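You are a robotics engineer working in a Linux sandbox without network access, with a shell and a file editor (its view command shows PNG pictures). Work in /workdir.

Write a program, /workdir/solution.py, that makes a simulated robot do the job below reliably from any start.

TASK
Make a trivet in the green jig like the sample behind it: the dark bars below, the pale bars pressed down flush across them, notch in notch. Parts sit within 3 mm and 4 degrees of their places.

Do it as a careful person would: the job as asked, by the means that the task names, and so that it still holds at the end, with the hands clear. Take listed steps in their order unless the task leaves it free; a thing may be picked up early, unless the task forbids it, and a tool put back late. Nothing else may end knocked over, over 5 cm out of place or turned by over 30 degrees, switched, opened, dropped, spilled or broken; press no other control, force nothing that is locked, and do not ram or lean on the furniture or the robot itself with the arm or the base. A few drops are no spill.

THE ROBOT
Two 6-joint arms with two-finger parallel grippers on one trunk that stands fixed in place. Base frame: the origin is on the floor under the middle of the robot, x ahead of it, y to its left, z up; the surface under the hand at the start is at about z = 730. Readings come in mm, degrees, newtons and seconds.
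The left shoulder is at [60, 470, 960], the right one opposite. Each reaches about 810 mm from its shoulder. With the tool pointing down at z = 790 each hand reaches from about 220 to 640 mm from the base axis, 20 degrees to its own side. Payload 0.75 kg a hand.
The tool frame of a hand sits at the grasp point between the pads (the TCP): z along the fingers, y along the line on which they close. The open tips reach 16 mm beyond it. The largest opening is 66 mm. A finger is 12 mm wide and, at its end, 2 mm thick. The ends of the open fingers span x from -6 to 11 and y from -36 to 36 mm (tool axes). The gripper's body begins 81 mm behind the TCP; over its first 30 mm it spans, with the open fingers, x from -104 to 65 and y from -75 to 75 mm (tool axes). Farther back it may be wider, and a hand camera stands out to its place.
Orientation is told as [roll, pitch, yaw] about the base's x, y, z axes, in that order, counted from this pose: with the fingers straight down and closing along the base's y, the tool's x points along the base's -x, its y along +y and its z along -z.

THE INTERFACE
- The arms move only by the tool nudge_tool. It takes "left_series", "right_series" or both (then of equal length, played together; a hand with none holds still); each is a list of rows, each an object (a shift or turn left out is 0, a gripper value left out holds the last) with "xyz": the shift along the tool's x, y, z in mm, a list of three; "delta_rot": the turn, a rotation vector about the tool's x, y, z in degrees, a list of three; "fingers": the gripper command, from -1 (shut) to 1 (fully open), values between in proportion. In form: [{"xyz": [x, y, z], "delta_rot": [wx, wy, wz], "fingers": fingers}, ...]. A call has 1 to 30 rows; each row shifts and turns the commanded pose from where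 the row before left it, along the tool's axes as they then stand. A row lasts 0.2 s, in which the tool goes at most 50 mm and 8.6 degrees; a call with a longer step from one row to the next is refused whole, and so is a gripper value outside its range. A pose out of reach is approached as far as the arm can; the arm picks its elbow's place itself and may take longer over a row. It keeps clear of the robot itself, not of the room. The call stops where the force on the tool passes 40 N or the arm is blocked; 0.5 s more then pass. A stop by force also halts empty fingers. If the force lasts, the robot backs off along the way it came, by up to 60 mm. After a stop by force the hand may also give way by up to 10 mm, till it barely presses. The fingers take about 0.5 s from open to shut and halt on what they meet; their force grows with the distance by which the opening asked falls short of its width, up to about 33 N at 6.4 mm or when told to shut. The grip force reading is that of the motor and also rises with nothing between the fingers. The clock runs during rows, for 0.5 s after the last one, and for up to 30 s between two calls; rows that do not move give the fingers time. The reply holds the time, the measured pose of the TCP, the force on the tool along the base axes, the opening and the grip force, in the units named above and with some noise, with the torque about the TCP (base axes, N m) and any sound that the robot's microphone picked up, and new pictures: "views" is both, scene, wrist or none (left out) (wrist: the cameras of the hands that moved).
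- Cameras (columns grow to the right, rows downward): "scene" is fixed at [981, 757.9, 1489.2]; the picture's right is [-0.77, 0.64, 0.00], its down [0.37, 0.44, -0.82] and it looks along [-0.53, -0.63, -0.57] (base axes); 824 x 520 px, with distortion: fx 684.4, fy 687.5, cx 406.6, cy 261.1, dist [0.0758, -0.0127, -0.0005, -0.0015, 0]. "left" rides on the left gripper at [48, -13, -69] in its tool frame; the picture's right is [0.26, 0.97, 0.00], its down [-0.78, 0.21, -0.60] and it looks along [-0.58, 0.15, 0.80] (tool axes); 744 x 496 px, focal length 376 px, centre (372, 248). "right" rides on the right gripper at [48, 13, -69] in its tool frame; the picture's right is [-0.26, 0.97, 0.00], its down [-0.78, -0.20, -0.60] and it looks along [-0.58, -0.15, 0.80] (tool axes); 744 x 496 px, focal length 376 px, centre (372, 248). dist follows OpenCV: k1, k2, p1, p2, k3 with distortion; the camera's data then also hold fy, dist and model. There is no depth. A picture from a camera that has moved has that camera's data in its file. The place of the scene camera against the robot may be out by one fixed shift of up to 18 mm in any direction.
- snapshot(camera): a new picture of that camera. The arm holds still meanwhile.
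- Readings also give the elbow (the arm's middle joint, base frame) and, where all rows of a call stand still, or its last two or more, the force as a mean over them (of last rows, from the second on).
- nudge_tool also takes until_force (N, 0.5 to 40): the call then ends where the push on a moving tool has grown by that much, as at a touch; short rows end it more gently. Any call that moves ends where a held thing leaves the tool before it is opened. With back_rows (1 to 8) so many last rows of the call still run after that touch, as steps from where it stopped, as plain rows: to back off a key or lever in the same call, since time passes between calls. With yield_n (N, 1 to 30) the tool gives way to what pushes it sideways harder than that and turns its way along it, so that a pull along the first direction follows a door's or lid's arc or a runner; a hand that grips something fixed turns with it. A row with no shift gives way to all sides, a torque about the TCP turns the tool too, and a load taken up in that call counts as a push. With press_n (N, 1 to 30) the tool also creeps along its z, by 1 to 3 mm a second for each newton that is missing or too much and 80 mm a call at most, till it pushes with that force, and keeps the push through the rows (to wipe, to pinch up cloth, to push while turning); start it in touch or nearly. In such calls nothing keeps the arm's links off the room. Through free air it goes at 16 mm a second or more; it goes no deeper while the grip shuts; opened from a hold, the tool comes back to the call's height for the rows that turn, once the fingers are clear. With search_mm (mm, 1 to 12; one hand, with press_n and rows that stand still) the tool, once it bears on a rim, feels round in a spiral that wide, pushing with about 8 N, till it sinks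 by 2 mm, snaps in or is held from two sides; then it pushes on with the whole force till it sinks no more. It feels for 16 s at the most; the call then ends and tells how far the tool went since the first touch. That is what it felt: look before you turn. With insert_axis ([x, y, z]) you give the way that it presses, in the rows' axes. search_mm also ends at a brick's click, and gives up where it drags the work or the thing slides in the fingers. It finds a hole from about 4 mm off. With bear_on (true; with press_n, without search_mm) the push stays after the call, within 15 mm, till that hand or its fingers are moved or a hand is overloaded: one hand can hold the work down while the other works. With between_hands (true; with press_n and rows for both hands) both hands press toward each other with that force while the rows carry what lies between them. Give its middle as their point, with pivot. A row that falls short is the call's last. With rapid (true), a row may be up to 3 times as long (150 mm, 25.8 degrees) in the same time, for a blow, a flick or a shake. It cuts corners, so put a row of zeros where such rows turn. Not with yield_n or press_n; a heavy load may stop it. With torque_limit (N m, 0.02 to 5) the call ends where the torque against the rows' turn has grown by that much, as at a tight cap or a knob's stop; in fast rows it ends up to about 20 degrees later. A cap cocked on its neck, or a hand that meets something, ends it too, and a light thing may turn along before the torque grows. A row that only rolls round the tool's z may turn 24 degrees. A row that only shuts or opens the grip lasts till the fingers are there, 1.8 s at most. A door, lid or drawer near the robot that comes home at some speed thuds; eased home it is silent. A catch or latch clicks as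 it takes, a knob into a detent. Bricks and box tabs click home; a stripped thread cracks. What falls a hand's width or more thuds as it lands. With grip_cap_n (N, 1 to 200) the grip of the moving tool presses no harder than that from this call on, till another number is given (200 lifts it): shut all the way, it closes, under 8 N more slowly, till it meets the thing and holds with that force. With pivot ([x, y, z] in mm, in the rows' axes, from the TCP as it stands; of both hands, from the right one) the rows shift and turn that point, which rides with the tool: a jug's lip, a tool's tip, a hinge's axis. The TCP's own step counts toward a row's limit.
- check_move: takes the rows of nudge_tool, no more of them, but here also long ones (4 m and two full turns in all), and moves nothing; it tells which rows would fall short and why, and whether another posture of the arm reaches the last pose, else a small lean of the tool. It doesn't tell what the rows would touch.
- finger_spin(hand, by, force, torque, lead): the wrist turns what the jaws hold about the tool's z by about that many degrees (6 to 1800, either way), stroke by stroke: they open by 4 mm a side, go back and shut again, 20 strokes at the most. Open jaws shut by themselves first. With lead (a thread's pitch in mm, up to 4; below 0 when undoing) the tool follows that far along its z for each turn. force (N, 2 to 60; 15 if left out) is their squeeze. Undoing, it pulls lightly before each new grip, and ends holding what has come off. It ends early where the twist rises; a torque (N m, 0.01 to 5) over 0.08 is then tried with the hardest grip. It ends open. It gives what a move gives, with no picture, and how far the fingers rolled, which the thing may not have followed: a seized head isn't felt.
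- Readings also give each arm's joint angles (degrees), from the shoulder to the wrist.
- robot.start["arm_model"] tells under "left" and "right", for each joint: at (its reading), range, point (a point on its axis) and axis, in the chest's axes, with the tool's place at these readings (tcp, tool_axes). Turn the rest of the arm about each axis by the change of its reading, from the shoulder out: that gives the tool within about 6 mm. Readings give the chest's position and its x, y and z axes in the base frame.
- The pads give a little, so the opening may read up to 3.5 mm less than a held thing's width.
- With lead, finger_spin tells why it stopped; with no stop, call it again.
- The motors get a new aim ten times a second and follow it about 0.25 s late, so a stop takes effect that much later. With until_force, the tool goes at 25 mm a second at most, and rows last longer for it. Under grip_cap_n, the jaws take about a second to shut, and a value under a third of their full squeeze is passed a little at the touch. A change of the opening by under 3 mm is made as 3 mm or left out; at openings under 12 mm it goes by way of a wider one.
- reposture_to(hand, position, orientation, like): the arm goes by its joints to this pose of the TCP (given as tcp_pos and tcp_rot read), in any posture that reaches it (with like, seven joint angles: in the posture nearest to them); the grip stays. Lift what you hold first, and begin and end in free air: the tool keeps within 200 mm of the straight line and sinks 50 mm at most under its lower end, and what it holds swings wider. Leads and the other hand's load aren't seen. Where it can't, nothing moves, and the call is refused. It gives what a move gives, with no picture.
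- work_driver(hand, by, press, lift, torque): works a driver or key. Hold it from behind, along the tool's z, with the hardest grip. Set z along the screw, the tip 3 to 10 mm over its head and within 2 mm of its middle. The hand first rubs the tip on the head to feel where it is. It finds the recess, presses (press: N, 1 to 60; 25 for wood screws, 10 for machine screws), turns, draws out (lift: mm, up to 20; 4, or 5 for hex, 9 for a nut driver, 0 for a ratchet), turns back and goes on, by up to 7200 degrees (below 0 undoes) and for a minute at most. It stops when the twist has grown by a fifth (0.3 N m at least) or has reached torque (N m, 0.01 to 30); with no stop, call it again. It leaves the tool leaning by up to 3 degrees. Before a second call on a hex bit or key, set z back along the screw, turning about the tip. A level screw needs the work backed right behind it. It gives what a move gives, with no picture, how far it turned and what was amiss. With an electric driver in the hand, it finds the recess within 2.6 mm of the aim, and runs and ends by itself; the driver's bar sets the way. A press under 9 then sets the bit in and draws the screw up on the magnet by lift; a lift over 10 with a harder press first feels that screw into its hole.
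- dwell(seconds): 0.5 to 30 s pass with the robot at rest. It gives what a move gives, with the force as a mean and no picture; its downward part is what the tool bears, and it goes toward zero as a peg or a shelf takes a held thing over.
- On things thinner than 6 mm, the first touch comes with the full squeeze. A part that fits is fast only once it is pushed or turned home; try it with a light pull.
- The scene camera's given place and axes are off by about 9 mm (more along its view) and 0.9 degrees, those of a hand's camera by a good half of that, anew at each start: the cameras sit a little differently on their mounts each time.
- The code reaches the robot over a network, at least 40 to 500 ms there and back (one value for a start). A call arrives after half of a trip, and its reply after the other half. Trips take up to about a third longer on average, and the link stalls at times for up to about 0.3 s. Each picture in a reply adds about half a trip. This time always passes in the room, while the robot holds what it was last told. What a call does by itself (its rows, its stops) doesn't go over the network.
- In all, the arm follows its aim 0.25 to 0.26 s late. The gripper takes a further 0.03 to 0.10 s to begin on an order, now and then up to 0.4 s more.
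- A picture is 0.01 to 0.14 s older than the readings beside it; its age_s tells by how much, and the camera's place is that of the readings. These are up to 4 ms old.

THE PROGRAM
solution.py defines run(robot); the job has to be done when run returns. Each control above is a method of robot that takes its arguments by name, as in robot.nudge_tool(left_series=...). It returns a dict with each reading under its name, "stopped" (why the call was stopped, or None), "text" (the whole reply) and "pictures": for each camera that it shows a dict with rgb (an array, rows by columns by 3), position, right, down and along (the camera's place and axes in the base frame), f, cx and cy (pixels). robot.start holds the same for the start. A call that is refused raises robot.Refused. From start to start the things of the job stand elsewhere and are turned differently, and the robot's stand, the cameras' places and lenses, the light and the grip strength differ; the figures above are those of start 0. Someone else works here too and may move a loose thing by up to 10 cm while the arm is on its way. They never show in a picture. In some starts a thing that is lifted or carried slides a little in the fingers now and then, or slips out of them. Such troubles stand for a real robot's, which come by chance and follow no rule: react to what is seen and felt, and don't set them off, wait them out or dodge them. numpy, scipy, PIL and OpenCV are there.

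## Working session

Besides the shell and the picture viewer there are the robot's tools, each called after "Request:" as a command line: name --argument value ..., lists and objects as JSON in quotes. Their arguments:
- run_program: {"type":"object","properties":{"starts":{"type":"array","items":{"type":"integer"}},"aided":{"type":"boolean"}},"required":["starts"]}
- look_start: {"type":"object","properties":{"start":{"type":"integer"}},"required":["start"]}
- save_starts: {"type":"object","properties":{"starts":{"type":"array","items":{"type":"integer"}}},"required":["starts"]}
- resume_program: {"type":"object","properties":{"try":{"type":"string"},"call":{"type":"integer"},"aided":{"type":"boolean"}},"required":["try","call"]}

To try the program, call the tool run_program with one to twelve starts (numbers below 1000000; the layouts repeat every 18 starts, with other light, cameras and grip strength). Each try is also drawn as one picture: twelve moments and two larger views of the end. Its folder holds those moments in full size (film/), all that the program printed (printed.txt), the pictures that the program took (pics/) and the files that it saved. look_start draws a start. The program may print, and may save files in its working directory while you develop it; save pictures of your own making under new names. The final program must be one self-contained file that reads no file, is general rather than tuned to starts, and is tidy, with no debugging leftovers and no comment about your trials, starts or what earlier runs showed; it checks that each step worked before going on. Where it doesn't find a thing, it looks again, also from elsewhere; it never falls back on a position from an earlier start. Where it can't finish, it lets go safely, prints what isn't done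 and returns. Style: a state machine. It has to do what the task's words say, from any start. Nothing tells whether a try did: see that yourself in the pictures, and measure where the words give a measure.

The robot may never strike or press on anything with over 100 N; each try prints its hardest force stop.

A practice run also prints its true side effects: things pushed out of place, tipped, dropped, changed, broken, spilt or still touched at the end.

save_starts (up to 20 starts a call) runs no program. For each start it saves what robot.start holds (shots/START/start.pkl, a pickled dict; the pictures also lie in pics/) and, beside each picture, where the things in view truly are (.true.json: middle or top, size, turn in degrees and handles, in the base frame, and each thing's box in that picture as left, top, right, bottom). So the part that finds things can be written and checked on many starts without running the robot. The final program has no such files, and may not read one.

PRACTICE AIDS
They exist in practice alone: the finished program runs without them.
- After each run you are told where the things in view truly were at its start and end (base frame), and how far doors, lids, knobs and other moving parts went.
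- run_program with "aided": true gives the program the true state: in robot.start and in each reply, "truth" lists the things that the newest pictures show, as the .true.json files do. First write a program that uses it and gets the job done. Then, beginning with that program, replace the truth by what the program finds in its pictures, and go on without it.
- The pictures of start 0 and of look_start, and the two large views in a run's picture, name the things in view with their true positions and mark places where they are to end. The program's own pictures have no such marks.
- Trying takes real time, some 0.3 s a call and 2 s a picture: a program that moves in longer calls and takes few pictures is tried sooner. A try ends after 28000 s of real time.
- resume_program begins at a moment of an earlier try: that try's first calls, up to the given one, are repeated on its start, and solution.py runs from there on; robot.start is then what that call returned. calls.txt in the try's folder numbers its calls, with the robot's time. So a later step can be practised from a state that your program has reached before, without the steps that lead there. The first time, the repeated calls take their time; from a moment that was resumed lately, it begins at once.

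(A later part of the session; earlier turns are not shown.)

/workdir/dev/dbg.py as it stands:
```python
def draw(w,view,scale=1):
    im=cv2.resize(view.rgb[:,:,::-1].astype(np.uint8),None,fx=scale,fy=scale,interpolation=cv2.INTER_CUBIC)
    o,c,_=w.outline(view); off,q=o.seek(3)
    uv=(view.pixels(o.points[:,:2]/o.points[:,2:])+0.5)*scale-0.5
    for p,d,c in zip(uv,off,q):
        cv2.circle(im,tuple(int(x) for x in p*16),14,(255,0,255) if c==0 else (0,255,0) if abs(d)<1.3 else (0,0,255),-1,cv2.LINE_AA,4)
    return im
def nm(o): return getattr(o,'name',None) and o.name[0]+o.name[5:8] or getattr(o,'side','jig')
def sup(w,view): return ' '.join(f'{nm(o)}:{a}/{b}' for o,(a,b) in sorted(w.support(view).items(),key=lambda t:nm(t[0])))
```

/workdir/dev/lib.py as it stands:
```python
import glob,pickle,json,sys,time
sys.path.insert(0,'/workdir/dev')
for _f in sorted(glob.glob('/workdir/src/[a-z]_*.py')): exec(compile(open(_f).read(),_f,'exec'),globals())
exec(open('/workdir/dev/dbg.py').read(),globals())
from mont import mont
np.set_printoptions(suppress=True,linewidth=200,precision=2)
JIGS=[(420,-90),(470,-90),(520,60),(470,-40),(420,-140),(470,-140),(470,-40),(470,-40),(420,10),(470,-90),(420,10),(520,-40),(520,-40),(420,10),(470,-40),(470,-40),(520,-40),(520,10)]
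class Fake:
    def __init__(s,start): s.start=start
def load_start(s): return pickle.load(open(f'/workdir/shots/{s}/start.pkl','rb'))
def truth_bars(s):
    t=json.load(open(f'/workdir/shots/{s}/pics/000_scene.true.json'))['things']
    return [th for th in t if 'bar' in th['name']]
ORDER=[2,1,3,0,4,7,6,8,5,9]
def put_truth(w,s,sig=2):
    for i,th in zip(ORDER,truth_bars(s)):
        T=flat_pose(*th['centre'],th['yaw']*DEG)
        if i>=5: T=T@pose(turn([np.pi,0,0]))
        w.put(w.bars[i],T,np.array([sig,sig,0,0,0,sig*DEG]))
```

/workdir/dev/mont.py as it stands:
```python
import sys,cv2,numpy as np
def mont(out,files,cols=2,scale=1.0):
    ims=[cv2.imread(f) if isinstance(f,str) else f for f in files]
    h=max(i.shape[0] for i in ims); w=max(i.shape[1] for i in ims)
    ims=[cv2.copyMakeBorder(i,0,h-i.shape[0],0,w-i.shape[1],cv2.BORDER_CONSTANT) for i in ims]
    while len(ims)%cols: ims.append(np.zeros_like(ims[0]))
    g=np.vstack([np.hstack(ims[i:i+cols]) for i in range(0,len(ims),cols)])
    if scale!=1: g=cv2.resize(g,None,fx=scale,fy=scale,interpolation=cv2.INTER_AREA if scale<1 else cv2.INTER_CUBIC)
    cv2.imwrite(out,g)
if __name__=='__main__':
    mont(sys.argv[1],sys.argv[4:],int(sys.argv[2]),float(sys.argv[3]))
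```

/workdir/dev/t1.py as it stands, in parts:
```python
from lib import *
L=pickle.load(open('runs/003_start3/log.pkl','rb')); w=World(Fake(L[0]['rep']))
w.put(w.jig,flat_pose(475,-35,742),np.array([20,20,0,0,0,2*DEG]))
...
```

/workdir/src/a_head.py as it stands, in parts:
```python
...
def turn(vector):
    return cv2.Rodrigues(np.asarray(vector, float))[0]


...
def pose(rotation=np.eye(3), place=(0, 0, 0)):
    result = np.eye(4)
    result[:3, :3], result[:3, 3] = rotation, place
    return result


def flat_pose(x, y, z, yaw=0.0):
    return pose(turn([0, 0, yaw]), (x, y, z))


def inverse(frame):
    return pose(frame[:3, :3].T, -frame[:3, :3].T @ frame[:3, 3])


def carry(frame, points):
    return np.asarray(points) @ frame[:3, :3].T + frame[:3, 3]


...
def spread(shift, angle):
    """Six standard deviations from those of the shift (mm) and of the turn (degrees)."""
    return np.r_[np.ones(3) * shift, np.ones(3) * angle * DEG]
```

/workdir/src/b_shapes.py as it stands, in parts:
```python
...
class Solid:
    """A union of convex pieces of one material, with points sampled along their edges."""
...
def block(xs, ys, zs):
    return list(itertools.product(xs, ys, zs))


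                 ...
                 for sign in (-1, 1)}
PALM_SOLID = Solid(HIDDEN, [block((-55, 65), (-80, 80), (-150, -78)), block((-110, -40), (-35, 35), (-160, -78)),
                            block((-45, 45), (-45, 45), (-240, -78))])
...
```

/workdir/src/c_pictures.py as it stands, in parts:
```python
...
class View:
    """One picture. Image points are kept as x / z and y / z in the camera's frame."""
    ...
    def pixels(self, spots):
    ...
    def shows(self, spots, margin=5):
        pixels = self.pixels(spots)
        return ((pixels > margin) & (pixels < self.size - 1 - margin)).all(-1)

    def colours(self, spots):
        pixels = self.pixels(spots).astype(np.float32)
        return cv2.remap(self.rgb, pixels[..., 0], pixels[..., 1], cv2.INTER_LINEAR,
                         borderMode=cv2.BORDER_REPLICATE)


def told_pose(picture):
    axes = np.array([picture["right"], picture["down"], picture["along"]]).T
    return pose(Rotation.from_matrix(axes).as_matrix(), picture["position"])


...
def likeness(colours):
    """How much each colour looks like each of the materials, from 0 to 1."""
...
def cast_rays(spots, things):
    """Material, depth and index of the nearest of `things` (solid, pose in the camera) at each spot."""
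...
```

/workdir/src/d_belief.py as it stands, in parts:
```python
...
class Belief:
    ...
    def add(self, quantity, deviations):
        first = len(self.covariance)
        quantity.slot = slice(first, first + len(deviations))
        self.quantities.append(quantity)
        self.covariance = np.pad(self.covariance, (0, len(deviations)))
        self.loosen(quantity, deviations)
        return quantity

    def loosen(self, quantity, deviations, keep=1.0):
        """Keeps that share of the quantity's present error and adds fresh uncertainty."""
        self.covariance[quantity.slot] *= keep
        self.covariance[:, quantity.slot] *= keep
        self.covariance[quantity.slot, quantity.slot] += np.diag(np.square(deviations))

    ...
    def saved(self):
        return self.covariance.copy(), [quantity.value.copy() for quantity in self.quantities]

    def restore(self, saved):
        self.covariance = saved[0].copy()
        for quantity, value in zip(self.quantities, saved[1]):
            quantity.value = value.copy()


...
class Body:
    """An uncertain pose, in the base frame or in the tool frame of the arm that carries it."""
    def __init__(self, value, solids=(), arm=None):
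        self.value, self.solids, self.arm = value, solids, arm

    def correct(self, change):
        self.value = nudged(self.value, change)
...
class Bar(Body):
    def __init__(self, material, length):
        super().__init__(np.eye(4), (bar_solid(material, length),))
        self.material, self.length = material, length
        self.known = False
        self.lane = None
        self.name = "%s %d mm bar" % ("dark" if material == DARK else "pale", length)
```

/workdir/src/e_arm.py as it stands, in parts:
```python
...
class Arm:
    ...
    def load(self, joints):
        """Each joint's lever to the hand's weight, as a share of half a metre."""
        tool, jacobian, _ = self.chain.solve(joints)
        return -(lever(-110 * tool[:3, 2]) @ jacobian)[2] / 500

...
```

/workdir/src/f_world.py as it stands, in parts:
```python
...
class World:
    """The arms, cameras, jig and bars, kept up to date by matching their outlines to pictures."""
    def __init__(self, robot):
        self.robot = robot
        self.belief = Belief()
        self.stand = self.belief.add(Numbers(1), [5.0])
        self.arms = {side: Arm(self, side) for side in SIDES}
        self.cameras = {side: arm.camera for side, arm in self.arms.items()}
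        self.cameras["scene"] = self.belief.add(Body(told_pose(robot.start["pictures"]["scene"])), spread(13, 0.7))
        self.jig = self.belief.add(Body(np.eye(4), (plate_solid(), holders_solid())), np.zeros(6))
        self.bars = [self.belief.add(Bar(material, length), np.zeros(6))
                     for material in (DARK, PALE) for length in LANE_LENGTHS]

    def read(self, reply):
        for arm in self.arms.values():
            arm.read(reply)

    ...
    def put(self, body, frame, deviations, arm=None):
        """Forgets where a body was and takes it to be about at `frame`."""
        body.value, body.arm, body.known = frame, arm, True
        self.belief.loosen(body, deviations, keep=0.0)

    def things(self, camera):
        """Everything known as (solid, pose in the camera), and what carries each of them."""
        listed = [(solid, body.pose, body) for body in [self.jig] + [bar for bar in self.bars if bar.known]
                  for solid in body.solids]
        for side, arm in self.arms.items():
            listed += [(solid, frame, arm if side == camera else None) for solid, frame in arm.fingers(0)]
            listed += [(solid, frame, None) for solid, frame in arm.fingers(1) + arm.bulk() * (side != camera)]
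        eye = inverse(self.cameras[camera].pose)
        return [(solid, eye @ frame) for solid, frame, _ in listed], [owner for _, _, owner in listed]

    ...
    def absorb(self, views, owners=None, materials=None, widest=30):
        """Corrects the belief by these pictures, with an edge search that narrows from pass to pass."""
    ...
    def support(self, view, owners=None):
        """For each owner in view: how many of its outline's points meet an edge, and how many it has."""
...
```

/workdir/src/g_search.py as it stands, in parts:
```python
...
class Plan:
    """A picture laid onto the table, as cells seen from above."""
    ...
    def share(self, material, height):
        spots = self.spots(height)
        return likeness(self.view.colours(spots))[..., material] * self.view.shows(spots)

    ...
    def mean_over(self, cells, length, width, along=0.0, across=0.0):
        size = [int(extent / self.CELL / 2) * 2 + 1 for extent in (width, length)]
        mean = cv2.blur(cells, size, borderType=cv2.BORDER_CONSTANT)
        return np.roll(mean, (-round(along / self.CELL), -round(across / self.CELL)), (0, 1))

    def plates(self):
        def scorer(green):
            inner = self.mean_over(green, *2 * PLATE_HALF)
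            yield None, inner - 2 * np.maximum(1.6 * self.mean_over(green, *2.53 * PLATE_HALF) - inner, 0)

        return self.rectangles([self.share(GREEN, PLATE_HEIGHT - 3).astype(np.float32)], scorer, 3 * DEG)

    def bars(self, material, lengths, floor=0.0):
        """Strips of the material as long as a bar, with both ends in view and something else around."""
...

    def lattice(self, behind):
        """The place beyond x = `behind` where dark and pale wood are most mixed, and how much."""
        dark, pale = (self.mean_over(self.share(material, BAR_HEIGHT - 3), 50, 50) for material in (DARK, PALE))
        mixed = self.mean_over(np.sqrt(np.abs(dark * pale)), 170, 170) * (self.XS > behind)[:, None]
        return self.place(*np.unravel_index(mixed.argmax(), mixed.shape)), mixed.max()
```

```bash
cd /workdir; python3 - <<'E'
import re
p='src/g_search.py'; s=open(p).read()
i=s.index("    def lattice(")
s=s[:i].rstrip()+'''


def find_jig(world, view):
    """Fits the jig to the likeliest green rectangle, both ways round, and keeps the better fit."""
    belief, fits = world.belief, []
    before = belief.saved()
    for _, place, yaw, _ in Plan(world, view).plates()[:1]:
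        for angle in (yaw, yaw + np.pi / 2):
            frame = flat_pose(*place, TABLE_Z + PLATE_HEIGHT, (angle + np.pi / 2) % np.pi - np.pi / 2)
            world.put(world.jig, frame, spread([60, 60, 0], [0, 0, 4]))
            world.absorb([view], [world.jig], [GREEN], 30)
            world.absorb([view], [world.jig])
            fits.append((world.agreement(view, world.jig), belief.saved()))
            belief.restore(before)
    agreement, fitted = max(fits, key=lambda fit: fit[0], default=(0, before))
    world.jig.known = agreement > 0.55
    belief.restore(fitted if world.jig.known else before)
    return world.jig.known


def find_bars(world, view):
    """Looks in the picture for the bars whose place is not known."""
    for material in (DARK, PALE):
        missing = [bar for bar in world.bars if bar.material == material and not bar.known]
        tried = []
        strips = Plan(world, view).bars(material, {bar.length for bar in missing}) if missing else []
        for score, place, yaw, length in strips:
            bar = next((bar for bar in missing if bar.length == length and not bar.known), None)
            if bar is None or len(tried) > 14 or any(
                    np.linalg.norm(place - other) < 9 and kind in (length, None) for other, kind in tried):
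                continue
            before = world.belief.saved()
            frame = flat_pose(*place, TABLE_Z + BAR_HEIGHT / 2, yaw) @ pose(turn([np.pi * (material == PALE), 0, 0]))
            world.put(bar, frame, spread([4, 4, 0], [0, 0, 2]))
            world.absorb([view], [bar])
            agreement=world.agreement(view, bar)
            TRACE.append((bar.name,score,agreement,bar.pose[:2,3].copy()))
            bar.known = agreement > 0.6
            tried.append((place, None if bar.known else length))
            if not bar.known:
                world.belief.restore(before)
'''
open(p,'w').write(s)
p='src/f_world.py'; s=open(p).read()
s=s.replace("spread(13, 0.7)","spread(16, 0.8)")
s=s.rstrip()+'''

    def agreement(self, view, body):
        met, count = self.support(view, [body]).get(body, (0, 0))
        return met / (count + 3)


'''
open(p,'w').write(s)
E
echo "TRACE=[]" >> dev/dbg.py
cat > dev/t2.py <<'E'
from lib import *
from scipy.optimize import least_squares
def true_cam(s):
    st=load_start(s); p=st['pictures']['scene']; v=View('scene',p); T=told_pose(p); th=truth_bars(s)
    def res(x):
        C=T@pose(turn(x[3:6]),x[:3]); r=[]
        for t in th:
            h=np.array(t['size'])/2
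            X=carry(inverse(C)@flat_pose(*t['centre'],t['yaw']*DEG),np.array(block(*[(-a,a) for a in h])))
            uv=v.pixels(X[:,:2]/X[:,2:])+.5
            r+=list(np.r_[uv.min(0),uv.max(0)]-t['box'])
        return np.array(r)
    x=least_squares(res,np.zeros(6),loss='soft_l1').x
    return T@pose(turn(x[3:6]),x[:3])
for s in range(18):
    st=load_start(s); w=World(Fake(st)); v=View('scene',st['pictures']['scene'])
    t=time.time(); ok=find_jig(w,v); t1=time.time()-t
    off=w.jig.pose[:2,3]-JIGS[s]
    TRACE.clear(); find_bars(w,v)
    th=truth_bars(s); out=[]
    for n,sc,ag,p in TRACE:
        L=float(n[5:8]); d=min(np.linalg.norm(p-off-x['centre'][:2]) for x in th if x['size'][0]==L)
        out.append(f"{n[0]}{n[5:8]}:{sc:.2f}/{ag:.2f}{'' if d<7 else '!%d'%d}")
    print(s,ok,off,sum(b.known for b in w.bars),round(time.time()-t,1),' '.join(out))
E
dev/py dev/t2.py
```

```text
0 True [ 24.69 -16.98] 6 3.8 d190:0.86/0.35!209 d190:0.85/0.95 d190:0.84/0.44!182 d190:0.84/0.27!237 d124:0.80/0.59!397 d218:0.79/0.96 d124:0.79/0.93 d190:0.78/0.92 d124:0.76/0.83 p124:0.79/0.40!406 p124:0.67/0.45!407 p124:0.64/0.42!408 p124:0.62/0.26!411 p124:0.60/0.18!402 p124:0.51/0.75 p190:0.49/0.33!155 p218:0.45/0.33!219 p190:0.43/0.26!150 p124:0.42/0.17!21 p124:0.42/0.45 p190:0.42/0.25!147 p218:0.39/0.24!11 p218:0.38/0.22!222 p124:0.37/0.33!9
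1 True [33.63 -1.2 ] 7 3.9 d124:0.87/0.92 d190:0.86/0.19!234 d190:0.86/0.97 d190:0.86/0.32!207 d190:0.85/0.15!268 d124:0.84/0.88 d218:0.80/0.97 d190:0.79/0.15!297 d190:0.77/0.94 p124:0.64/0.19!486 p218:0.59/0.03!301 p124:0.58/0.00!420 p124:0.58/0.88 p218:0.57/0.25!271 p124:0.57/0.00!427 p190:0.55/0.12!254 p124:0.55/0.17!489 p124:0.55/0.00!411 p190:0.53/0.12!245 p218:0.53/0.11!261 p124:0.53/0.00!429 p124:0.52/0.05!431 p218:0.52/0.90 p124:0.51/0.12!425
2 True [-5.09 -6.57] 9 4.6 d190:0.88/0.95 d218:0.82/0.96 d190:0.78/0.22!298 d124:0.75/0.42!368 d190:0.73/0.96 d124:0.70/0.90!226 d124:0.69/0.19!486 d124:0.69/0.73!174 p124:0.73/0.19!493 p124:0.72/0.92 p218:0.66/0.18!277 p218:0.64/0.89 p190:0.64/0.95 p190:0.63/0.15!316 p190:0.63/0.94 p124:0.59/0.00!420 p124:0.58/0.00!429 p124:0.55/0.09!468 p124:0.54/0.15!401 p124:0.54/0.00!412 p124:0.52/0.02!435 p124:0.51/0.39!202 p124:0.50/0.40!249
3 True [ 0.75 -0.61] 10 4.1 d190:0.83/0.94 d124:0.75/0.87!225 d190:0.70/0.88 d124:0.67/0.92!276 d218:0.58/0.81 p124:0.68/0.83!392 p218:0.62/0.19!278 p190:0.59/0.90 p124:0.56/0.64 p190:0.55/0.89 p218:0.41/0.81
4 True [-17.07   8.7 ] 7 3.5 d190:0.92/0.96 d190:0.91/0.96 d218:0.90/0.96 d124:0.89/0.93 d124:0.85/0.93 p124:0.63/0.43!393 p124:0.60/0.16!14 p218:0.58/0.70 p190:0.57/0.55 p124:0.56/0.02!433 p190:0.55/0.73 p124:0.52/0.37 p124:0.50/0.23!505 p124:0.49/0.36!231 p124:0.47/0.28!388 p124:0.46/0.43!198 p124:0.45/0.45 p124:0.45/0.05!445 p124:0.45/0.38!293 p190:0.44/0.12!197
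5 True [-7.69 11.81] 8 4.8 d124:0.74/0.46!351 d190:0.72/0.33!263 d190:0.71/0.95 d124:0.67/0.91 d124:0.67/0.91 d218:0.66/0.93 d190:0.66/0.48!231 d190:0.62/0.30!292 d190:0.43/0.34!202 d190:0.43/0.23!341 d190:0.43/0.84!60 p124:0.84/0.67!399 p218:0.64/0.16!546 p124:0.59/0.91!96 p218:0.51/0.15!252 p218:0.48/0.72 p190:0.48/0.34!299 p190:0.47/0.43!283 p190:0.46/0.21!459 p190:0.45/0.10!280 p190:0.44/0.42!256 p190:0.44/0.08!238 p190:0.43/0.39!316 p190:0.42/0.37!224 p190:0.42/0.16!453 p190:0.41/0.45!236
6 True [-8.61 -9.15] 7 4.3 d190:0.91/0.95 d190:0.90/0.96 d218:0.87/0.96 d124:0.78/0.33!356 d124:0.77/0.93 d124:0.73/0.93 p124:0.84/0.63!342 p124:0.75/0.19!475 p218:0.73/0.18!267 p190:0.70/0.15!275 p218:0.68/0.08!296 p124:0.64/0.00!408 p124:0.64/0.00!418 p124:0.64/0.13!384 p124:0.64/0.10!470 p190:0.64/0.07!242 p190:0.64/0.07!251 p190:0.63/0.74 p190:0.63/0.09!257 p124:0.62/0.02!433 p124:0.61/0.02!399
7 True [-6.2   7.39] 10 3.7 d190:0.90/0.92 d218:0.86/0.94 d190:0.82/0.93 d124:0.73/0.84 d124:0.70/0.65!162 p218:0.72/0.20!294 p124:0.68/0.86 p190:0.66/0.91 p218:0.63/0.95 p124:0.63/0.88 p190:0.61/0.91
8 True [ 1.25 -5.34] 7 4.4 d190:0.86/0.95 d218:0.80/0.95 d124:0.77/0.92 d190:0.76/0.95 d124:0.72/0.66 p124:0.82/0.72!400 p218:0.75/0.17!279 p124:0.74/0.46 p124:0.66/0.57 p190:0.66/0.14!181 p190:0.65/0.06!233 p124:0.62/0.00!443 p124:0.61/0.00!485 p124:0.61/0.06!435 p124:0.60/0.15!422 p190:0.60/0.05!210 p124:0.59/0.00!451 p124:0.59/0.87!331 p190:0.59/0.05!196 p190:0.56/0.12!210
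9 True [ 4.93 -4.59] 6 3.9 d190:0.92/0.95 d190:0.88/0.32!242 d190:0.87/0.23!212 d190:0.84/0.23!271 d190:0.83/0.42!186 d218:0.82/0.93 d190:0.81/0.96 d124:0.81/0.93 d124:0.74/0.19!374 d124:0.73/0.80 p124:0.66/0.24!506 p124:0.65/0.42!404 p218:0.65/0.09!349 p124:0.62/0.00!435 p124:0.61/0.00!431 p218:0.61/0.10!316 p124:0.60/0.05!437 p190:0.59/0.05!240 p124:0.58/0.00!432 p218:0.58/0.11!290 p124:0.57/0.00!426 p124:0.57/0.00!440 p124:0.57/0.65 p124:0.57/0.06!463 p124:0.55/0.07!414
10 True [-2.23  7.1 ] 10 4.5 d190:0.76/0.93 d124:0.76/0.69 d190:0.73/0.89 d124:0.70/0.90!262 d218:0.67/0.91 p124:0.72/0.77 p218:0.71/0.19!271 p190:0.70/0.69 p124:0.61/0.00!431 p124:0.60/0.00!423 p190:0.59/0.02!262 p124:0.59/0.00!418 p124:0.57/0.21!432 p124:0.57/0.03!436 p124:0.57/0.43!193 p124:0.55/0.84!216 p190:0.52/0.15!257 p218:0.51/0.84 p190:0.50/0.08!258 p190:0.46/0.66
11 True [-4.89 17.05] 6 5.2 d190:0.85/0.95 d218:0.84/0.96 d190:0.73/0.24!267 d190:0.71/0.26!230 d124:0.71/0.92 d124:0.66/0.36!384 d124:0.66/0.58!202 d124:0.65/0.80!229 d190:0.65/0.95 p124:0.88/0.72!379 p124:0.65/0.12!485 p218:0.60/0.09!263 p124:0.58/0.00!411 p190:0.58/0.08!238 p124:0.57/0.00!415 p190:0.57/0.53!122 p124:0.56/0.04!475 p124:0.55/0.00!421 p190:0.55/0.12!281 p124:0.55/0.12!396 p124:0.55/0.00!429 p124:0.55/0.51!81 p124:0.54/0.04!401 p124:0.54/0.20!377
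12 True [ 0.99 -2.41] 10 4.4 d190:0.85/0.90 d190:0.84/0.96 d218:0.77/0.92 d124:0.69/0.89!221 d124:0.68/0.75!174 p218:0.81/0.19!263 p124:0.74/0.93 p190:0.73/0.94 p190:0.73/0.87 p218:0.68/0.94 p124:0.64/0.72!211
13 True [12.66 -4.96] 9 4.5 d190:0.74/0.93 d124:0.73/0.89!268 d190:0.71/0.88 d124:0.67/0.76!180 d218:0.64/0.67 p218:0.75/0.17!265 p190:0.68/0.84 p190:0.67/0.90 p124:0.63/0.59!192 p124:0.61/0.80 p218:0.60/0.84 p124:0.60/0.54!182 p124:0.59/0.00!425 p124:0.58/0.00!414 p124:0.57/0.03!429 p124:0.54/0.00!401 p124:0.54/0.02!419 p124:0.53/0.13!389 p124:0.53/0.03!394 p124:0.52/0.16!425
14 True [-15.5   16.81] 6 4.4 d190:0.83/0.95 d218:0.70/0.90 d124:0.68/0.92 d190:0.68/0.23!271 d190:0.67/0.35!236 d124:0.63/0.62!218 d190:0.62/0.95 p124:0.87/0.71!385 p218:0.55/0.13!282 p124:0.55/0.25!384 p124:0.54/0.49!113 p124:0.53/0.21!387 p124:0.50/0.04!427 p124:0.50/0.52!121 p190:0.50/0.54!110 p124:0.49/0.00!432 p124:0.48/0.07!454 p124:0.48/0.55!118 p218:0.48/0.55!178 p190:0.47/0.09!284 p124:0.47/0.00!433 p124:0.46/0.49!110
15 True [ 21.16 -17.53] 10 4.3 d190:0.88/0.96 d190:0.87/0.95 d218:0.83/0.96 d124:0.76/0.43!374 d124:0.69/0.48!166 d124:0.68/0.90!180 d124:0.67/0.68!237 p124:0.85/0.62!391 p124:0.61/0.07!386 p218:0.58/0.91 p124:0.54/0.20!390 p124:0.51/0.24!389 p124:0.48/0.87 p190:0.44/0.13!235 p190:0.39/0.11!260 p190:0.39/0.04!227 p190:0.38/0.03!283 p190:0.35/0.68!79 p190:0.34/0.02!265 p190:0.33/0.81
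16 True [-3.33  7.02] 5 4.9 d190:0.83/0.94 d190:0.82/0.95 d218:0.81/0.95 d124:0.68/0.11!375 d124:0.68/0.60!239 d124:0.67/0.93 d124:0.65/0.68!192 p190:0.72/0.07!303 p218:0.69/0.13!300 p124:0.69/0.33!412 p190:0.67/0.09!239 p124:0.59/0.06!435 p124:0.59/0.00!449 p218:0.58/0.03!329 p124:0.58/0.00!433 p124:0.58/0.28!373 p190:0.56/0.07!263 p124:0.56/0.13!428 p124:0.55/0.00!455 p124:0.55/0.00!464 p124:0.55/0.02!420 p190:0.55/0.03!265
17 True [-4.98  5.13] 5 5.2 d190:0.81/0.95 d190:0.81/0.89 d218:0.76/0.95 d124:0.67/0.91!232 d124:0.64/0.48!241 d124:0.64/0.50!217 d124:0.62/0.33!177 d124:0.62/0.20!451 d124:0.61/0.56!159 d124:0.60/0.21!486 d124:0.60/0.35!393 d124:0.60/0.00!499 d124:0.60/0.07!466 d124:0.59/0.21!194 d124:0.59/0.09!416 p124:0.84/0.12!514 p124:0.78/0.41!399 p218:0.76/0.14!279 p190:0.73/0.10!299 p190:0.65/0.10!239 p124:0.59/0.00!439 p190:0.59/0.95 p124:0.59/0.02!476 p124:0.58/0.00!433 p190:0.57/0.03!265 p190:0.57/0.07!257 p124:0.56/0.07!427 p124:0.56/0.00!450 p124:0.55/0.13!420 p124:0.55/0.02!445
```

```bash
cd /workdir; python3 - <<'E'
p='src/g_search.py'; s=open(p).read()
s=s.replace('''

def find_jig(''','''
    def lattice(self):
        """The place where dark and pale wood are most mixed, and how strongly."""
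        dark, pale = (self.share(material, BAR_HEIGHT - 3) for material in (DARK, PALE))
        dark, pale = (self.mean_over(a * (1 - b), 40, 40) for a, b in ((dark, pale), (pale, dark)))
        mixed = self.mean_over(self.mean_over(np.sqrt(np.abs(dark * pale)), 150, 150), 80, 80)
        return self.place(*np.unravel_index(mixed.argmax(), mixed.shape)), mixed.max()


def find_jig(''',1)
s=s.replace('''def find_bars(''','''def find_sample(world, view):
    """Places the sample trivet, whose bars are not to be taken for loose ones."""
    place, strength = Plan(world, view).lattice()
    TRACE.append(('s    124',strength,0,place))
    if strength > max(0.15, world.sample_strength):
        world.sample_strength = strength
        world.put(world.sample, flat_pose(*place, TABLE_Z), np.zeros(6))


def find_bars(''',1)
open(p,'w').write(s)
p='src/b_shapes.py'; s=open(p).read()
s=s.replace('''PALM_SOLID =''','''SAMPLE_SOLID = Solid(HIDDEN, [[(130 * np.cos(a), 130 * np.sin(a), z)
                               for a in np.arange(12) * np.pi / 6 for z in (0, BAR_HEIGHT)]])
PALM_SOLID =''')
open(p,'w').write(s)
p='src/f_world.py'; s=open(p).read()
s=s.replace('''        self.bars = [''','''        self.sample = self.belief.add(Body(np.eye(4), (SAMPLE_SOLID,)), np.zeros(6))
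        self.sample_strength = 0.0
        self.bars = [''')
s=s.replace('''        listed = [(solid, body.pose, body) for body in [self.jig] + [bar for bar in self.bars if bar.known]
                  for solid in body.solids]''','''        listed = [(solid, body.pose, body) for body in [self.jig, self.sample] + self.bars if body.known
                  for solid in body.solids]''')
open(p,'w').write(s)
p='src/d_belief.py'; s=open(p).read()
s=s.replace('''        self.value, self.solids, self.arm = value, solids, arm
''','''        self.value, self.solids, self.arm = value, solids, arm
        self.known = False
''').replace('''        self.known = False
        self.lane''','''        self.lane''')
open(p,'w').write(s)
p='dev/t2.py'; s=open(p).read()
s=s.replace("TRACE.clear(); find_bars(w,v)","TRACE.clear(); find_sample(w,v); print('   sample',TRACE[0][1].round(2),TRACE[0][3]-w.jig.pose[:2,3]); TRACE.clear(); find_bars(w,v)")
s=s.replace("        out.append(","        if d<7 or ag>.45: out.append(")
open(p,'w').write(s)
E
dev/py dev/t2.py
```

```text
   sample 0.26 [279.31   4.98]
0 True [ 24.69 -16.98] 7 3.3 d190:0.85/0.95 d218:0.79/0.96 d124:0.78/0.93 d190:0.78/0.92 d124:0.76/0.83 p124:0.51/0.75 p124:0.35/0.24 p124:0.35/0.56!207 p124:0.31/0.62!208 p190:0.31/0.52!47
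   sample 0.36 [272.37   7.2 ]
1 True [33.63 -1.2 ] 10 3.4 d124:0.87/0.92 d190:0.86/0.97 d124:0.84/0.88 d218:0.80/0.97 d190:0.77/0.94 p124:0.58/0.88 p218:0.52/0.90 p190:0.50/0.84 p124:0.46/0.55 p190:0.45/0.96 p124:0.35/0.75!194
   sample 0.33 [277.09   2.57]
2 True [-5.09 -6.57] 10 3.9 d190:0.88/0.95 d218:0.82/0.96 d190:0.73/0.96 d124:0.70/0.90!225 d124:0.69/0.74!174 p124:0.71/0.92 p218:0.64/0.89 p190:0.64/0.95 p190:0.63/0.94 p124:0.49/0.65!182
   sample 0.19 [237.25  -1.39]
3 True [ 0.75 -0.61] 10 4.0 d190:0.83/0.94 d124:0.75/0.87!225 d190:0.70/0.88 d124:0.67/0.92!276 d218:0.58/0.78 p124:0.68/0.83!392 p190:0.59/0.90 p124:0.56/0.64 p190:0.55/0.89 p218:0.41/0.81
   sample 0.28 [283.07  -2.7 ]
4 True [-17.07   8.7 ] 8 3.3 d190:0.92/0.96 d190:0.91/0.96 d218:0.90/0.96 d124:0.89/0.93 d124:0.85/0.93 p218:0.58/0.69 p190:0.57/0.55 p190:0.55/0.72 p124:0.54/0.37 p124:0.46/0.45!199 p124:0.46/0.41 p124:0.41/0.87!131
   sample 0.28 [275.69  -9.81]
5 True [-7.69 11.81] 8 4.6 d190:0.71/0.95 d124:0.67/0.91 d124:0.67/0.91 d218:0.66/0.93 d190:0.43/0.84!60 p124:0.79/0.68!399 p124:0.59/0.91!96 p218:0.48/0.73 p190:0.41/0.45!236
   sample 0.36 [278.61   1.15]
6 True [-8.61 -9.15] 9 4.0 d190:0.91/0.95 d190:0.90/0.96 d218:0.87/0.96 d124:0.77/0.93 d124:0.74/0.93 p190:0.63/0.74 p124:0.61/0.77!342 p190:0.58/0.72 p124:0.53/0.52!286 p218:0.49/0.70 p124:0.47/0.50!218 p124:0.45/0.08 p124:0.41/0.42
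   sample 0.33 [274.2   -5.39]
7 True [-6.2   7.39] 10 3.6 d190:0.90/0.92 d218:0.86/0.94 d190:0.82/0.93 d124:0.73/0.84 d124:0.70/0.64!162 p124:0.68/0.81 p190:0.66/0.91 p218:0.63/0.95 p124:0.63/0.88 p190:0.61/0.91
   sample 0.32 [268.75  -2.66]
8 True [ 1.25 -5.34] 10 3.9 d190:0.86/0.95 d218:0.80/0.95 d124:0.77/0.92 d190:0.76/0.95 d124:0.72/0.66 p124:0.79/0.65!399 p124:0.74/0.43 p124:0.66/0.52 p124:0.59/0.83!330 p190:0.55/0.91 p190:0.52/0.94 p218:0.50/0.96
   sample 0.36 [273.07   6.59]
9 True [ 4.93 -4.59] 10 3.0 d190:0.92/0.95 d218:0.82/0.93 d190:0.81/0.96 d124:0.80/0.93 d124:0.74/0.80 p124:0.57/0.65 p218:0.55/0.87 p190:0.54/0.89 p124:0.53/0.65 p190:0.43/0.77
   sample 0.24 [254.23 -15.1 ]
10 True [-2.23  7.1 ] 10 4.2 d190:0.76/0.93 d124:0.76/0.69 d190:0.73/0.89 d124:0.70/0.90!262 d218:0.67/0.92 p124:0.72/0.77 p190:0.70/0.69 p124:0.55/0.78!217 p218:0.51/0.85 p190:0.46/0.66
   sample 0.3 [278.89  -5.05]
11 True [-4.89 17.05] 6 4.9 d190:0.85/0.95 d218:0.84/0.96 d124:0.71/0.92 d124:0.66/0.68!203 d190:0.65/0.95 p124:0.83/0.69!379 p190:0.56/0.52!122 p124:0.55/0.51!81 p124:0.53/0.51!83 p218:0.53/0.50!224 p124:0.52/0.52!92 p124:0.51/0.46!82 p190:0.51/0.56!93 p124:0.50/0.46!99
   sample 0.23 [241.01  -5.59]
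12 True [ 0.99 -2.41] 10 4.2 d190:0.85/0.90 d190:0.84/0.96 d218:0.77/0.92 d124:0.69/0.89!221 d124:0.68/0.75!174 p124:0.74/0.93 p190:0.73/0.94 p190:0.73/0.88 p218:0.68/0.90 p124:0.64/0.67!211
   sample 0.23 [245.34 -11.04]
13 True [12.66 -4.96] 10 4.2 d190:0.74/0.93 d124:0.73/0.89!268 d190:0.71/0.88 d124:0.67/0.76!180 d218:0.64/0.69 p190:0.68/0.84 p190:0.67/0.91 p124:0.63/0.54!192 p124:0.61/0.80 p218:0.60/0.84 p124:0.60/0.50!182 p124:0.49/0.86!180
   sample 0.28 [275.5   -2.81]
14 True [-15.5   16.81] 7 4.1 d190:0.83/0.95 d218:0.70/0.90 d124:0.68/0.92 d124:0.64/0.68!218 d190:0.62/0.95 p124:0.84/0.67!386 p124:0.54/0.50!113 p190:0.50/0.54!110 p124:0.48/0.55!119 p218:0.48/0.56!178 p124:0.47/0.51!110 p190:0.46/0.55!85 p124:0.45/0.52!134 p124:0.44/0.74 p190:0.42/0.52!120
   sample 0.27 [276.84   5.53]
15 True [ 21.16 -17.53] 9 3.6 d190:0.88/0.96 d190:0.87/0.95 d218:0.83/0.96 d124:0.69/0.52!166 d124:0.68/0.90!180 d124:0.67/0.68!237 p124:0.61/0.68!390 p218:0.58/0.91 p124:0.49/0.87 p190:0.35/0.54!80 p190:0.33/0.81
   sample 0.33 [263.33  -5.02]
16 True [-3.33  7.02] 10 4.6 d190:0.83/0.94 d190:0.82/0.95 d218:0.81/0.95 d124:0.68/0.62!239 d124:0.67/0.93 p124:0.49/0.88!245 p124:0.49/0.88!108 p190:0.47/0.58!101 p190:0.47/0.84!75 p218:0.47/0.66 p190:0.45/0.69!79
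   sample 0.33 [274.98  -3.13]
17 True [-4.98  5.13] 9 5.2 d190:0.81/0.95 d190:0.81/0.89 d218:0.76/0.95 d124:0.67/0.67!232 d124:0.64/0.65!217 p190:0.58/0.95 p190:0.53/0.96 p124:0.52/0.82!219 p124:0.51/0.86!219 p218:0.50/0.54!188 p218:0.49/0.57!172 p218:0.48/0.56!151 p218:0.48/0.54!142 p218:0.47/0.53!132 p218:0.47/0.54!205 p218:0.47/0.53!135 p218:0.47/0.55!138 p218:0.46/0.54!146 p218:0.46/0.52!132
```

```bash
cd /workdir; cat > /tmp/a.py <<'E'
from lib import *
exec(open('dev/t2.py').read().split('for s in range')[0].split('\n',1)[1])
rows=[]
for s in range(18):
    st=load_start(s); w=World(Fake(st)); v=View('scene',st['pictures']['scene'])
    w.cameras['scene'].value=true_cam(s); w.belief.loosen(w.cameras['scene'],spread(1,.1),0); put_truth(w,s,0.5); w.put(w.jig,flat_pose(*JIGS[s],742),np.zeros(6))
    w.absorb([v])
    things,own=w.things('scene')
    g=np.stack(np.meshgrid(np.arange(-.7,.7,1/v.focal),np.arange(-.5,.5,1/v.focal)),-1)
    m,d,i=cast_rays(g.reshape(-1,2),things); m=m.reshape(g.shape[:2]); col=v.colours(g); sh=v.shows(g)
    near=cv2.dilate(np.isin(m,(DARK,PALE)).astype(np.uint8),np.ones((9,9)))>0
    line=f'{s}'
    for k,n in ((TABLE,'T'),(PALE,'P'),(DARK,'D'),(GREEN,'G')):
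        mk=(cv2.erode((m==k).astype(np.uint8),np.ones((3,3)))>0)&sh
        if k==TABLE: mk&=near
        c=col[mk]; o=np.argsort(c[:,1]); c=c[o]
        line+=' '+n+''.join(str(np.median(c[int(len(c)*a):int(len(c)*b)],0).astype(int)).replace('  ',' ') for a,b in ((0,.15),(.4,.6),(.8,1)))+'%.2f'%likeness(c)[:,k].mean()
    print(line)
E
dev/py /tmp/a.py
```

```text
0 T[78 77 66][126 133 127][161 169 163]0.87 P[141 124 82][217 208 165][244 237 202]0.60 D[13 5 2][55 35 25][87 61 48]0.96 G[ 64 102 90][ 88 137 120][ 95 144 128]1.00
1 T[65 66 58][115 117 108][153 155 145]0.92 P[142 123 82][212 198 153][236 224 188]0.80 D[27 14 8][48 29 19][76 49 35]0.97 G[59 91 76][ 79 120 101][ 84 125 106]1.00
2 T[71 72 64][107 109 99][165 170 160]0.92 P[149 127 82][229 214 165][248 236 198]0.76 D[10 3 1][62 46 37][100 77 69]0.83 G[ 70 103 88][ 92 133 114][ 99 141 122]1.00
3 T[69 68 58][102 102 94][165 167 159]0.92 P[109 90 54][242 226 187][252 241 209]0.62 D[11 4 1][71 53 43][121 100 92]0.77 G[ 78 107 93][108 146 129][115 152 136]0.99
4 T[84 84 73][126 130 118][166 171 158]0.94 P[178 156 105][246 232 177][255 254 216]0.63 D[26 14 7][59 38 26][97 64 47]0.97 G[ 73 111 93][ 94 142 119][102 151 127]1.00
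5 T[73 74 65][126 129 119][172 176 168]0.95 P[135 118 79][236 224 191][243 233 205]0.46 D[7 3 1][45 35 30][103 80 69]0.77 G[ 81 112 97][105 144 127][112 150 134]0.99
6 T[86 82 72][134 131 115][183 181 166]0.86 P[124 100 59][250 227 174][255 249 204]0.76 D[17 6 2][71 49 37][111 79 66]0.92 G[ 80 112 93][103 144 119][113 154 130]0.99
7 T[72 72 64][111 112 103][153 155 145]0.94 P[152 129 83][236 219 173][250 237 201]0.75 D[14 5 2][71 52 41][100 76 66]0.88 G[ 72 104 88][ 92 133 113][100 140 121]0.99
8 T[75 66 53][109 106 94][173 171 157]0.82 P[99 78 43][250 228 184][254 243 206]0.74 D[11 4 1][42 28 21][109 78 64]0.92 G[ 84 110 93][111 146 125][118 152 132]0.97
9 T[60 60 51][110 113 103][143 147 137]0.88 P[138 121 80][201 188 142][226 215 178]0.80 D[15 6 2][44 28 19][76 52 40]0.97 G[54 85 70][ 76 116 97][ 82 123 104]1.00
10 T[71 68 59][108 107 101][159 157 149]0.90 P[161 137 94][253 235 192][255 252 217]0.62 D[13 5 3][65 47 40][116 91 84]0.82 G[ 82 112 100][109 150 134][117 157 142]0.99
11 T[67 67 58][127 128 115][193 194 184]0.93 P[109 88 54][254 247 206][255 254 221]0.38 D[11 5 2][51 36 30][107 80 66]0.85 G[ 84 116 98][113 154 133][122 161 142]0.99
12 T[55 54 49][97 95 87][165 164 157]0.89 P[135 110 70][225 205 167][235 218 186]0.79 D[8 2 1][63 45 37][106 85 78]0.84 G[69 95 83][ 96 129 114][104 137 123]0.98
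13 T[63 60 52][106 105 95][158 159 148]0.90 P[133 108 64][239 220 172][254 240 202]0.79 D[9 3 1][65 50 42][122 99 90]0.77 G[ 79 107 92][107 146 126][115 153 134]0.99
14 T[59 59 51][109 112 103][165 170 161]0.92 P[97 79 44][229 219 183][239 231 201]0.47 D[5 1 0][36 25 20][104 79 67]0.84 G[ 76 106 92][104 143 126][110 149 132]0.99
15 T[77 78 70][123 129 122][158 165 159]0.90 P[132 116 76][229 220 174][251 246 208]0.59 D[12 4 2][58 40 30][98 76 67]0.88 G[ 68 104 90][ 91 138 119][ 99 146 129]1.00
16 T[78 74 65][117 111 99][180 171 161]0.80 P[82 60 30][252 227 194][254 236 207]0.63 D[6 1 0][31 18 13][105 76 64]0.93 G[ 77 100 85][114 143 125][124 150 133]0.91
17 T[69 68 58][114 112 97][185 184 169]0.85 P[105 84 48][249 231 190][255 241 204]0.68 D[10 4 1][53 37 28][113 88 76]0.82 G[ 81 107 89][110 145 123][118 152 130]0.97
```

```bash
cd /workdir; cat >> dev/dbg.py <<'E'
def colstats(w,v):
    things,own=w.things(v.camera)
    g=np.stack(np.meshgrid(np.arange(-1,1,2/v.focal),np.arange(-.66,.66,2/v.focal)),-1)
    m,d,i=cast_rays(g.reshape(-1,2),things); m=m.reshape(g.shape[:2]); col=v.colours(g); sh=v.shows(g)
    near=cv2.dilate(np.isin(m,(DARK,PALE)).astype(np.uint8),np.ones((9,9)))>0
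    line=''
    for k,n in ((TABLE,'T'),(PALE,'P'),(DARK,'D'),(GREEN,'G'),(WHITE,'W'),(BLACK,'B')):
        mk=(cv2.erode((m==k).astype(np.uint8),np.ones((3,3)))>0)&sh
        if k==TABLE: mk&=near
        c=col[mk]; o=np.argsort(c[:,1]); c=c[o]
        if len(c)>30: line+=' '+n+'|'.join(','.join(map(str,np.median(c[int(len(c)*a):int(len(c)*b)],0).astype(int))) for a,b in ((0,.15),(.4,.6),(.85,1)))+' %.2f'%likeness(c)[:,k].mean()
    return line
E
cat > /tmp/a.py <<'E'
from lib import *
L=pickle.load(open('runs/003_start3/log.pkl','rb')); w=World(Fake(L[0]['rep']))
v=View('scene',L[0]['rep']['pictures']['scene']); find_jig(w,v); put_truth(w,3,3); w.absorb([v])
first=set(); n=0
for e in L:
    if e['tag']!='cal': continue
    s=e['side']; a=w.arms[s]; w.read(e['rep']); v=View(s,e['rep']['pictures'][s])
    if s not in first:
        first.add(s); w.absorb([v],[a],None,50); w.absorb([v],[w.jig],[GREEN],80)
    w.absorb([v]); n+=1
    if n%2: print(n,s[0],colstats(w,v))
E
dev/py /tmp/a.py
```

```text
1 r  T79,80,72|170,172,164|188,190,183 0.97 D4,2,1|27,18,14|172,164,160 0.53 G65,96,79|85,120,100|103,136,120 0.99 W87,88,76|176,175,164|231,230,222 0.87 B4,4,3|21,21,18|34,35,34 0.95
3 r  T67,67,58|104,104,93|153,155,146 0.93 P121,102,64|188,172,128|207,196,163 0.85 D8,4,2|41,25,17|111,86,76 0.87 G47,72,58|67,100,81|79,115,97 0.99 W116,115,103|166,166,155|217,215,208 0.93 B5,5,4|23,24,23|49,50,50 0.95
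5 r  T44,43,35|102,103,91|184,186,178 0.86 P174,152,101|227,212,169|236,223,187 0.77 D7,4,2|43,30,24|165,151,145 0.53 G70,103,85|87,126,105|108,146,128 0.99 W110,111,99|214,212,202|250,249,239 0.93 B9,9,6|30,30,28|76,77,77 0.79
7 r  T63,63,54|84,83,73|212,213,207 0.92 P208,188,132|218,200,148|226,210,169 0.92 D6,3,1|20,9,5|218,215,212 0.56 G72,103,86|100,137,117|130,161,145 0.97 W64,63,53|178,176,161|253,252,242 0.79 B8,8,7|21,22,19|30,30,29 0.95
9 r  T85,86,77|173,175,166|196,197,191 0.97 D5,2,1|21,10,6|182,175,172 0.60 G63,94,77|78,114,94|106,138,123 0.99 W86,86,75|181,180,170|232,230,221 0.86 B7,7,5|17,18,13|56,57,57 0.91
11 r  T56,55,46|101,101,89|200,201,194 0.89 P151,129,83|222,207,165|230,218,182 0.78 D6,3,1|22,11,7|186,177,173 0.64 G70,101,84|86,123,102|115,149,133 0.98 W81,81,70|172,171,159|245,244,236 0.83 B7,8,6|20,20,18|89,97,94 0.76
13 r  T62,61,51|96,96,84|157,159,146 0.90 P144,124,81|206,189,141|225,212,177 0.87 D11,6,3|39,25,17|110,74,58 0.92 G56,86,70|74,111,91|84,124,103 1.00 W138,137,125|193,193,182|236,235,225 0.96 B15,15,12|27,27,26|34,34,33 0.96
15 r  T42,41,34|81,82,72|127,128,115 0.81 P172,154,111|216,200,158|226,213,179 0.81 G19,29,19|97,130,113|110,142,127 0.99 B7,7,6|31,31,30|43,44,43 0.92
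17 r  T43,43,36|85,84,74|196,198,192 0.84 P82,65,35|221,206,165|234,222,190 0.63 D3,1,0|30,25,23|229,227,224 0.46 G31,51,37|147,170,158|182,195,188 0.53 W66,65,54|125,124,111|217,216,207 0.68 B4,4,3|18,18,16|47,47,44 0.91
19 r  T68,66,56|107,107,94|158,160,146 0.90 P186,164,113|243,225,175|254,242,202 0.82 G68,99,81|91,132,109|99,142,118 0.99 W117,118,105|244,243,237|255,255,254 0.95 B26,25,21|33,32,29|43,43,43 0.95
21 r  T75,73,62|119,119,106|166,168,153 0.93 P127,106,66|209,191,136|235,220,178 0.91 G32,55,43|76,112,92|84,123,100 0.99 W145,144,131|178,177,163|251,248,238 0.96 B16,15,13|26,26,23|32,32,30 0.95
23 l  T47,47,42|90,90,81|142,144,134 0.88 P124,105,69|188,174,132|211,199,166 0.84 D15,5,2|41,30,22|91,57,39 0.90 G57,87,72|69,105,87|74,111,93 1.00 W145,143,133|200,199,194|214,213,209 0.97 B7,7,6|30,32,30|57,57,56 0.91
25 l  T56,57,51|92,93,85|173,174,163 0.92 P136,115,76|206,187,138|245,230,191 0.89 D21,7,3|73,46,31|107,67,48 0.93 G68,104,87|84,126,105|91,133,113 1.00 W158,157,146|220,219,213|250,249,244 0.98 B10,11,9|31,32,30|55,55,55 0.93
27 l  T46,46,39|83,83,76|142,143,133 0.85 P129,108,69|209,193,148|233,219,183 0.85 D21,8,4|71,45,31|100,65,49 0.92 G69,105,88|79,119,99|86,126,108 0.99 W154,154,142|211,210,204|237,236,231 0.98 B13,14,13|26,29,27|55,57,56 0.93
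29 l  T57,58,51|111,111,100|159,161,150 0.93 P125,106,69|200,182,137|232,218,181 0.86 D20,6,3|61,40,29|98,62,43 0.92 G64,98,81|77,116,97|83,123,103 1.00 W146,146,137|207,207,201|236,235,230 0.97 B10,10,9|34,36,34|79,80,81 0.86
31 l  T53,52,45|104,104,95|159,157,145 0.84 P132,112,74|191,174,129|228,215,179 0.86 D19,8,4|56,36,27|92,57,45 0.97 G57,88,73|73,110,92|82,122,104 0.99 W127,127,118|200,200,194|231,230,225 0.96 B12,12,11|20,21,19|45,47,46 0.95
33 l  T50,50,44|80,80,72|170,172,163 0.88 P119,99,63|199,184,141|220,205,163 0.85 D12,5,3|25,16,10|104,67,46 0.89 G56,86,71|71,108,90|77,117,99 1.00 W129,129,119|187,187,180|227,226,221 0.96 B13,13,11|22,24,23|40,41,42 0.95
35 l  T43,43,36|130,129,116|178,179,169 0.84 P127,106,67|197,178,129|240,225,186 0.88 D20,12,5|25,21,16|104,65,45 0.71 G63,96,80|77,117,98|85,126,106 1.00 W117,116,106|206,207,200|244,243,239 0.94 B7,8,6|31,34,32|54,55,55 0.91
37 l  T79,80,72|115,117,110|158,160,153 0.96 D17,7,4|45,27,17|86,58,44 0.97 G38,61,51|69,106,88|77,115,96 0.98 W157,157,149|187,187,181|220,220,216 0.98 B7,8,7|23,24,23|38,39,38 0.95
39 l  T82,83,76|137,138,130|176,178,169 0.96 P179,158,111|207,192,151|214,201,162 0.87 D25,11,5|55,33,23|89,58,42 0.97 G35,55,46|80,117,98|87,128,109 0.99 W153,152,145|199,200,193|218,217,211 0.98 B11,11,10|32,33,32|41,42,41 0.95
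41 l  T58,58,52|103,105,99|163,165,158 0.94 D8,3,1|60,40,29|106,85,78 0.87 G68,104,85|75,111,93|81,118,99 1.00 B5,5,4|12,14,13|85,86,87 0.79
43 l  T63,64,57|113,114,105|159,162,155 0.95 D28,13,6|59,37,25|96,62,44 0.96 G27,45,36|78,119,99|91,132,114 0.96 B14,15,13|43,44,43|95,98,100 0.81
```

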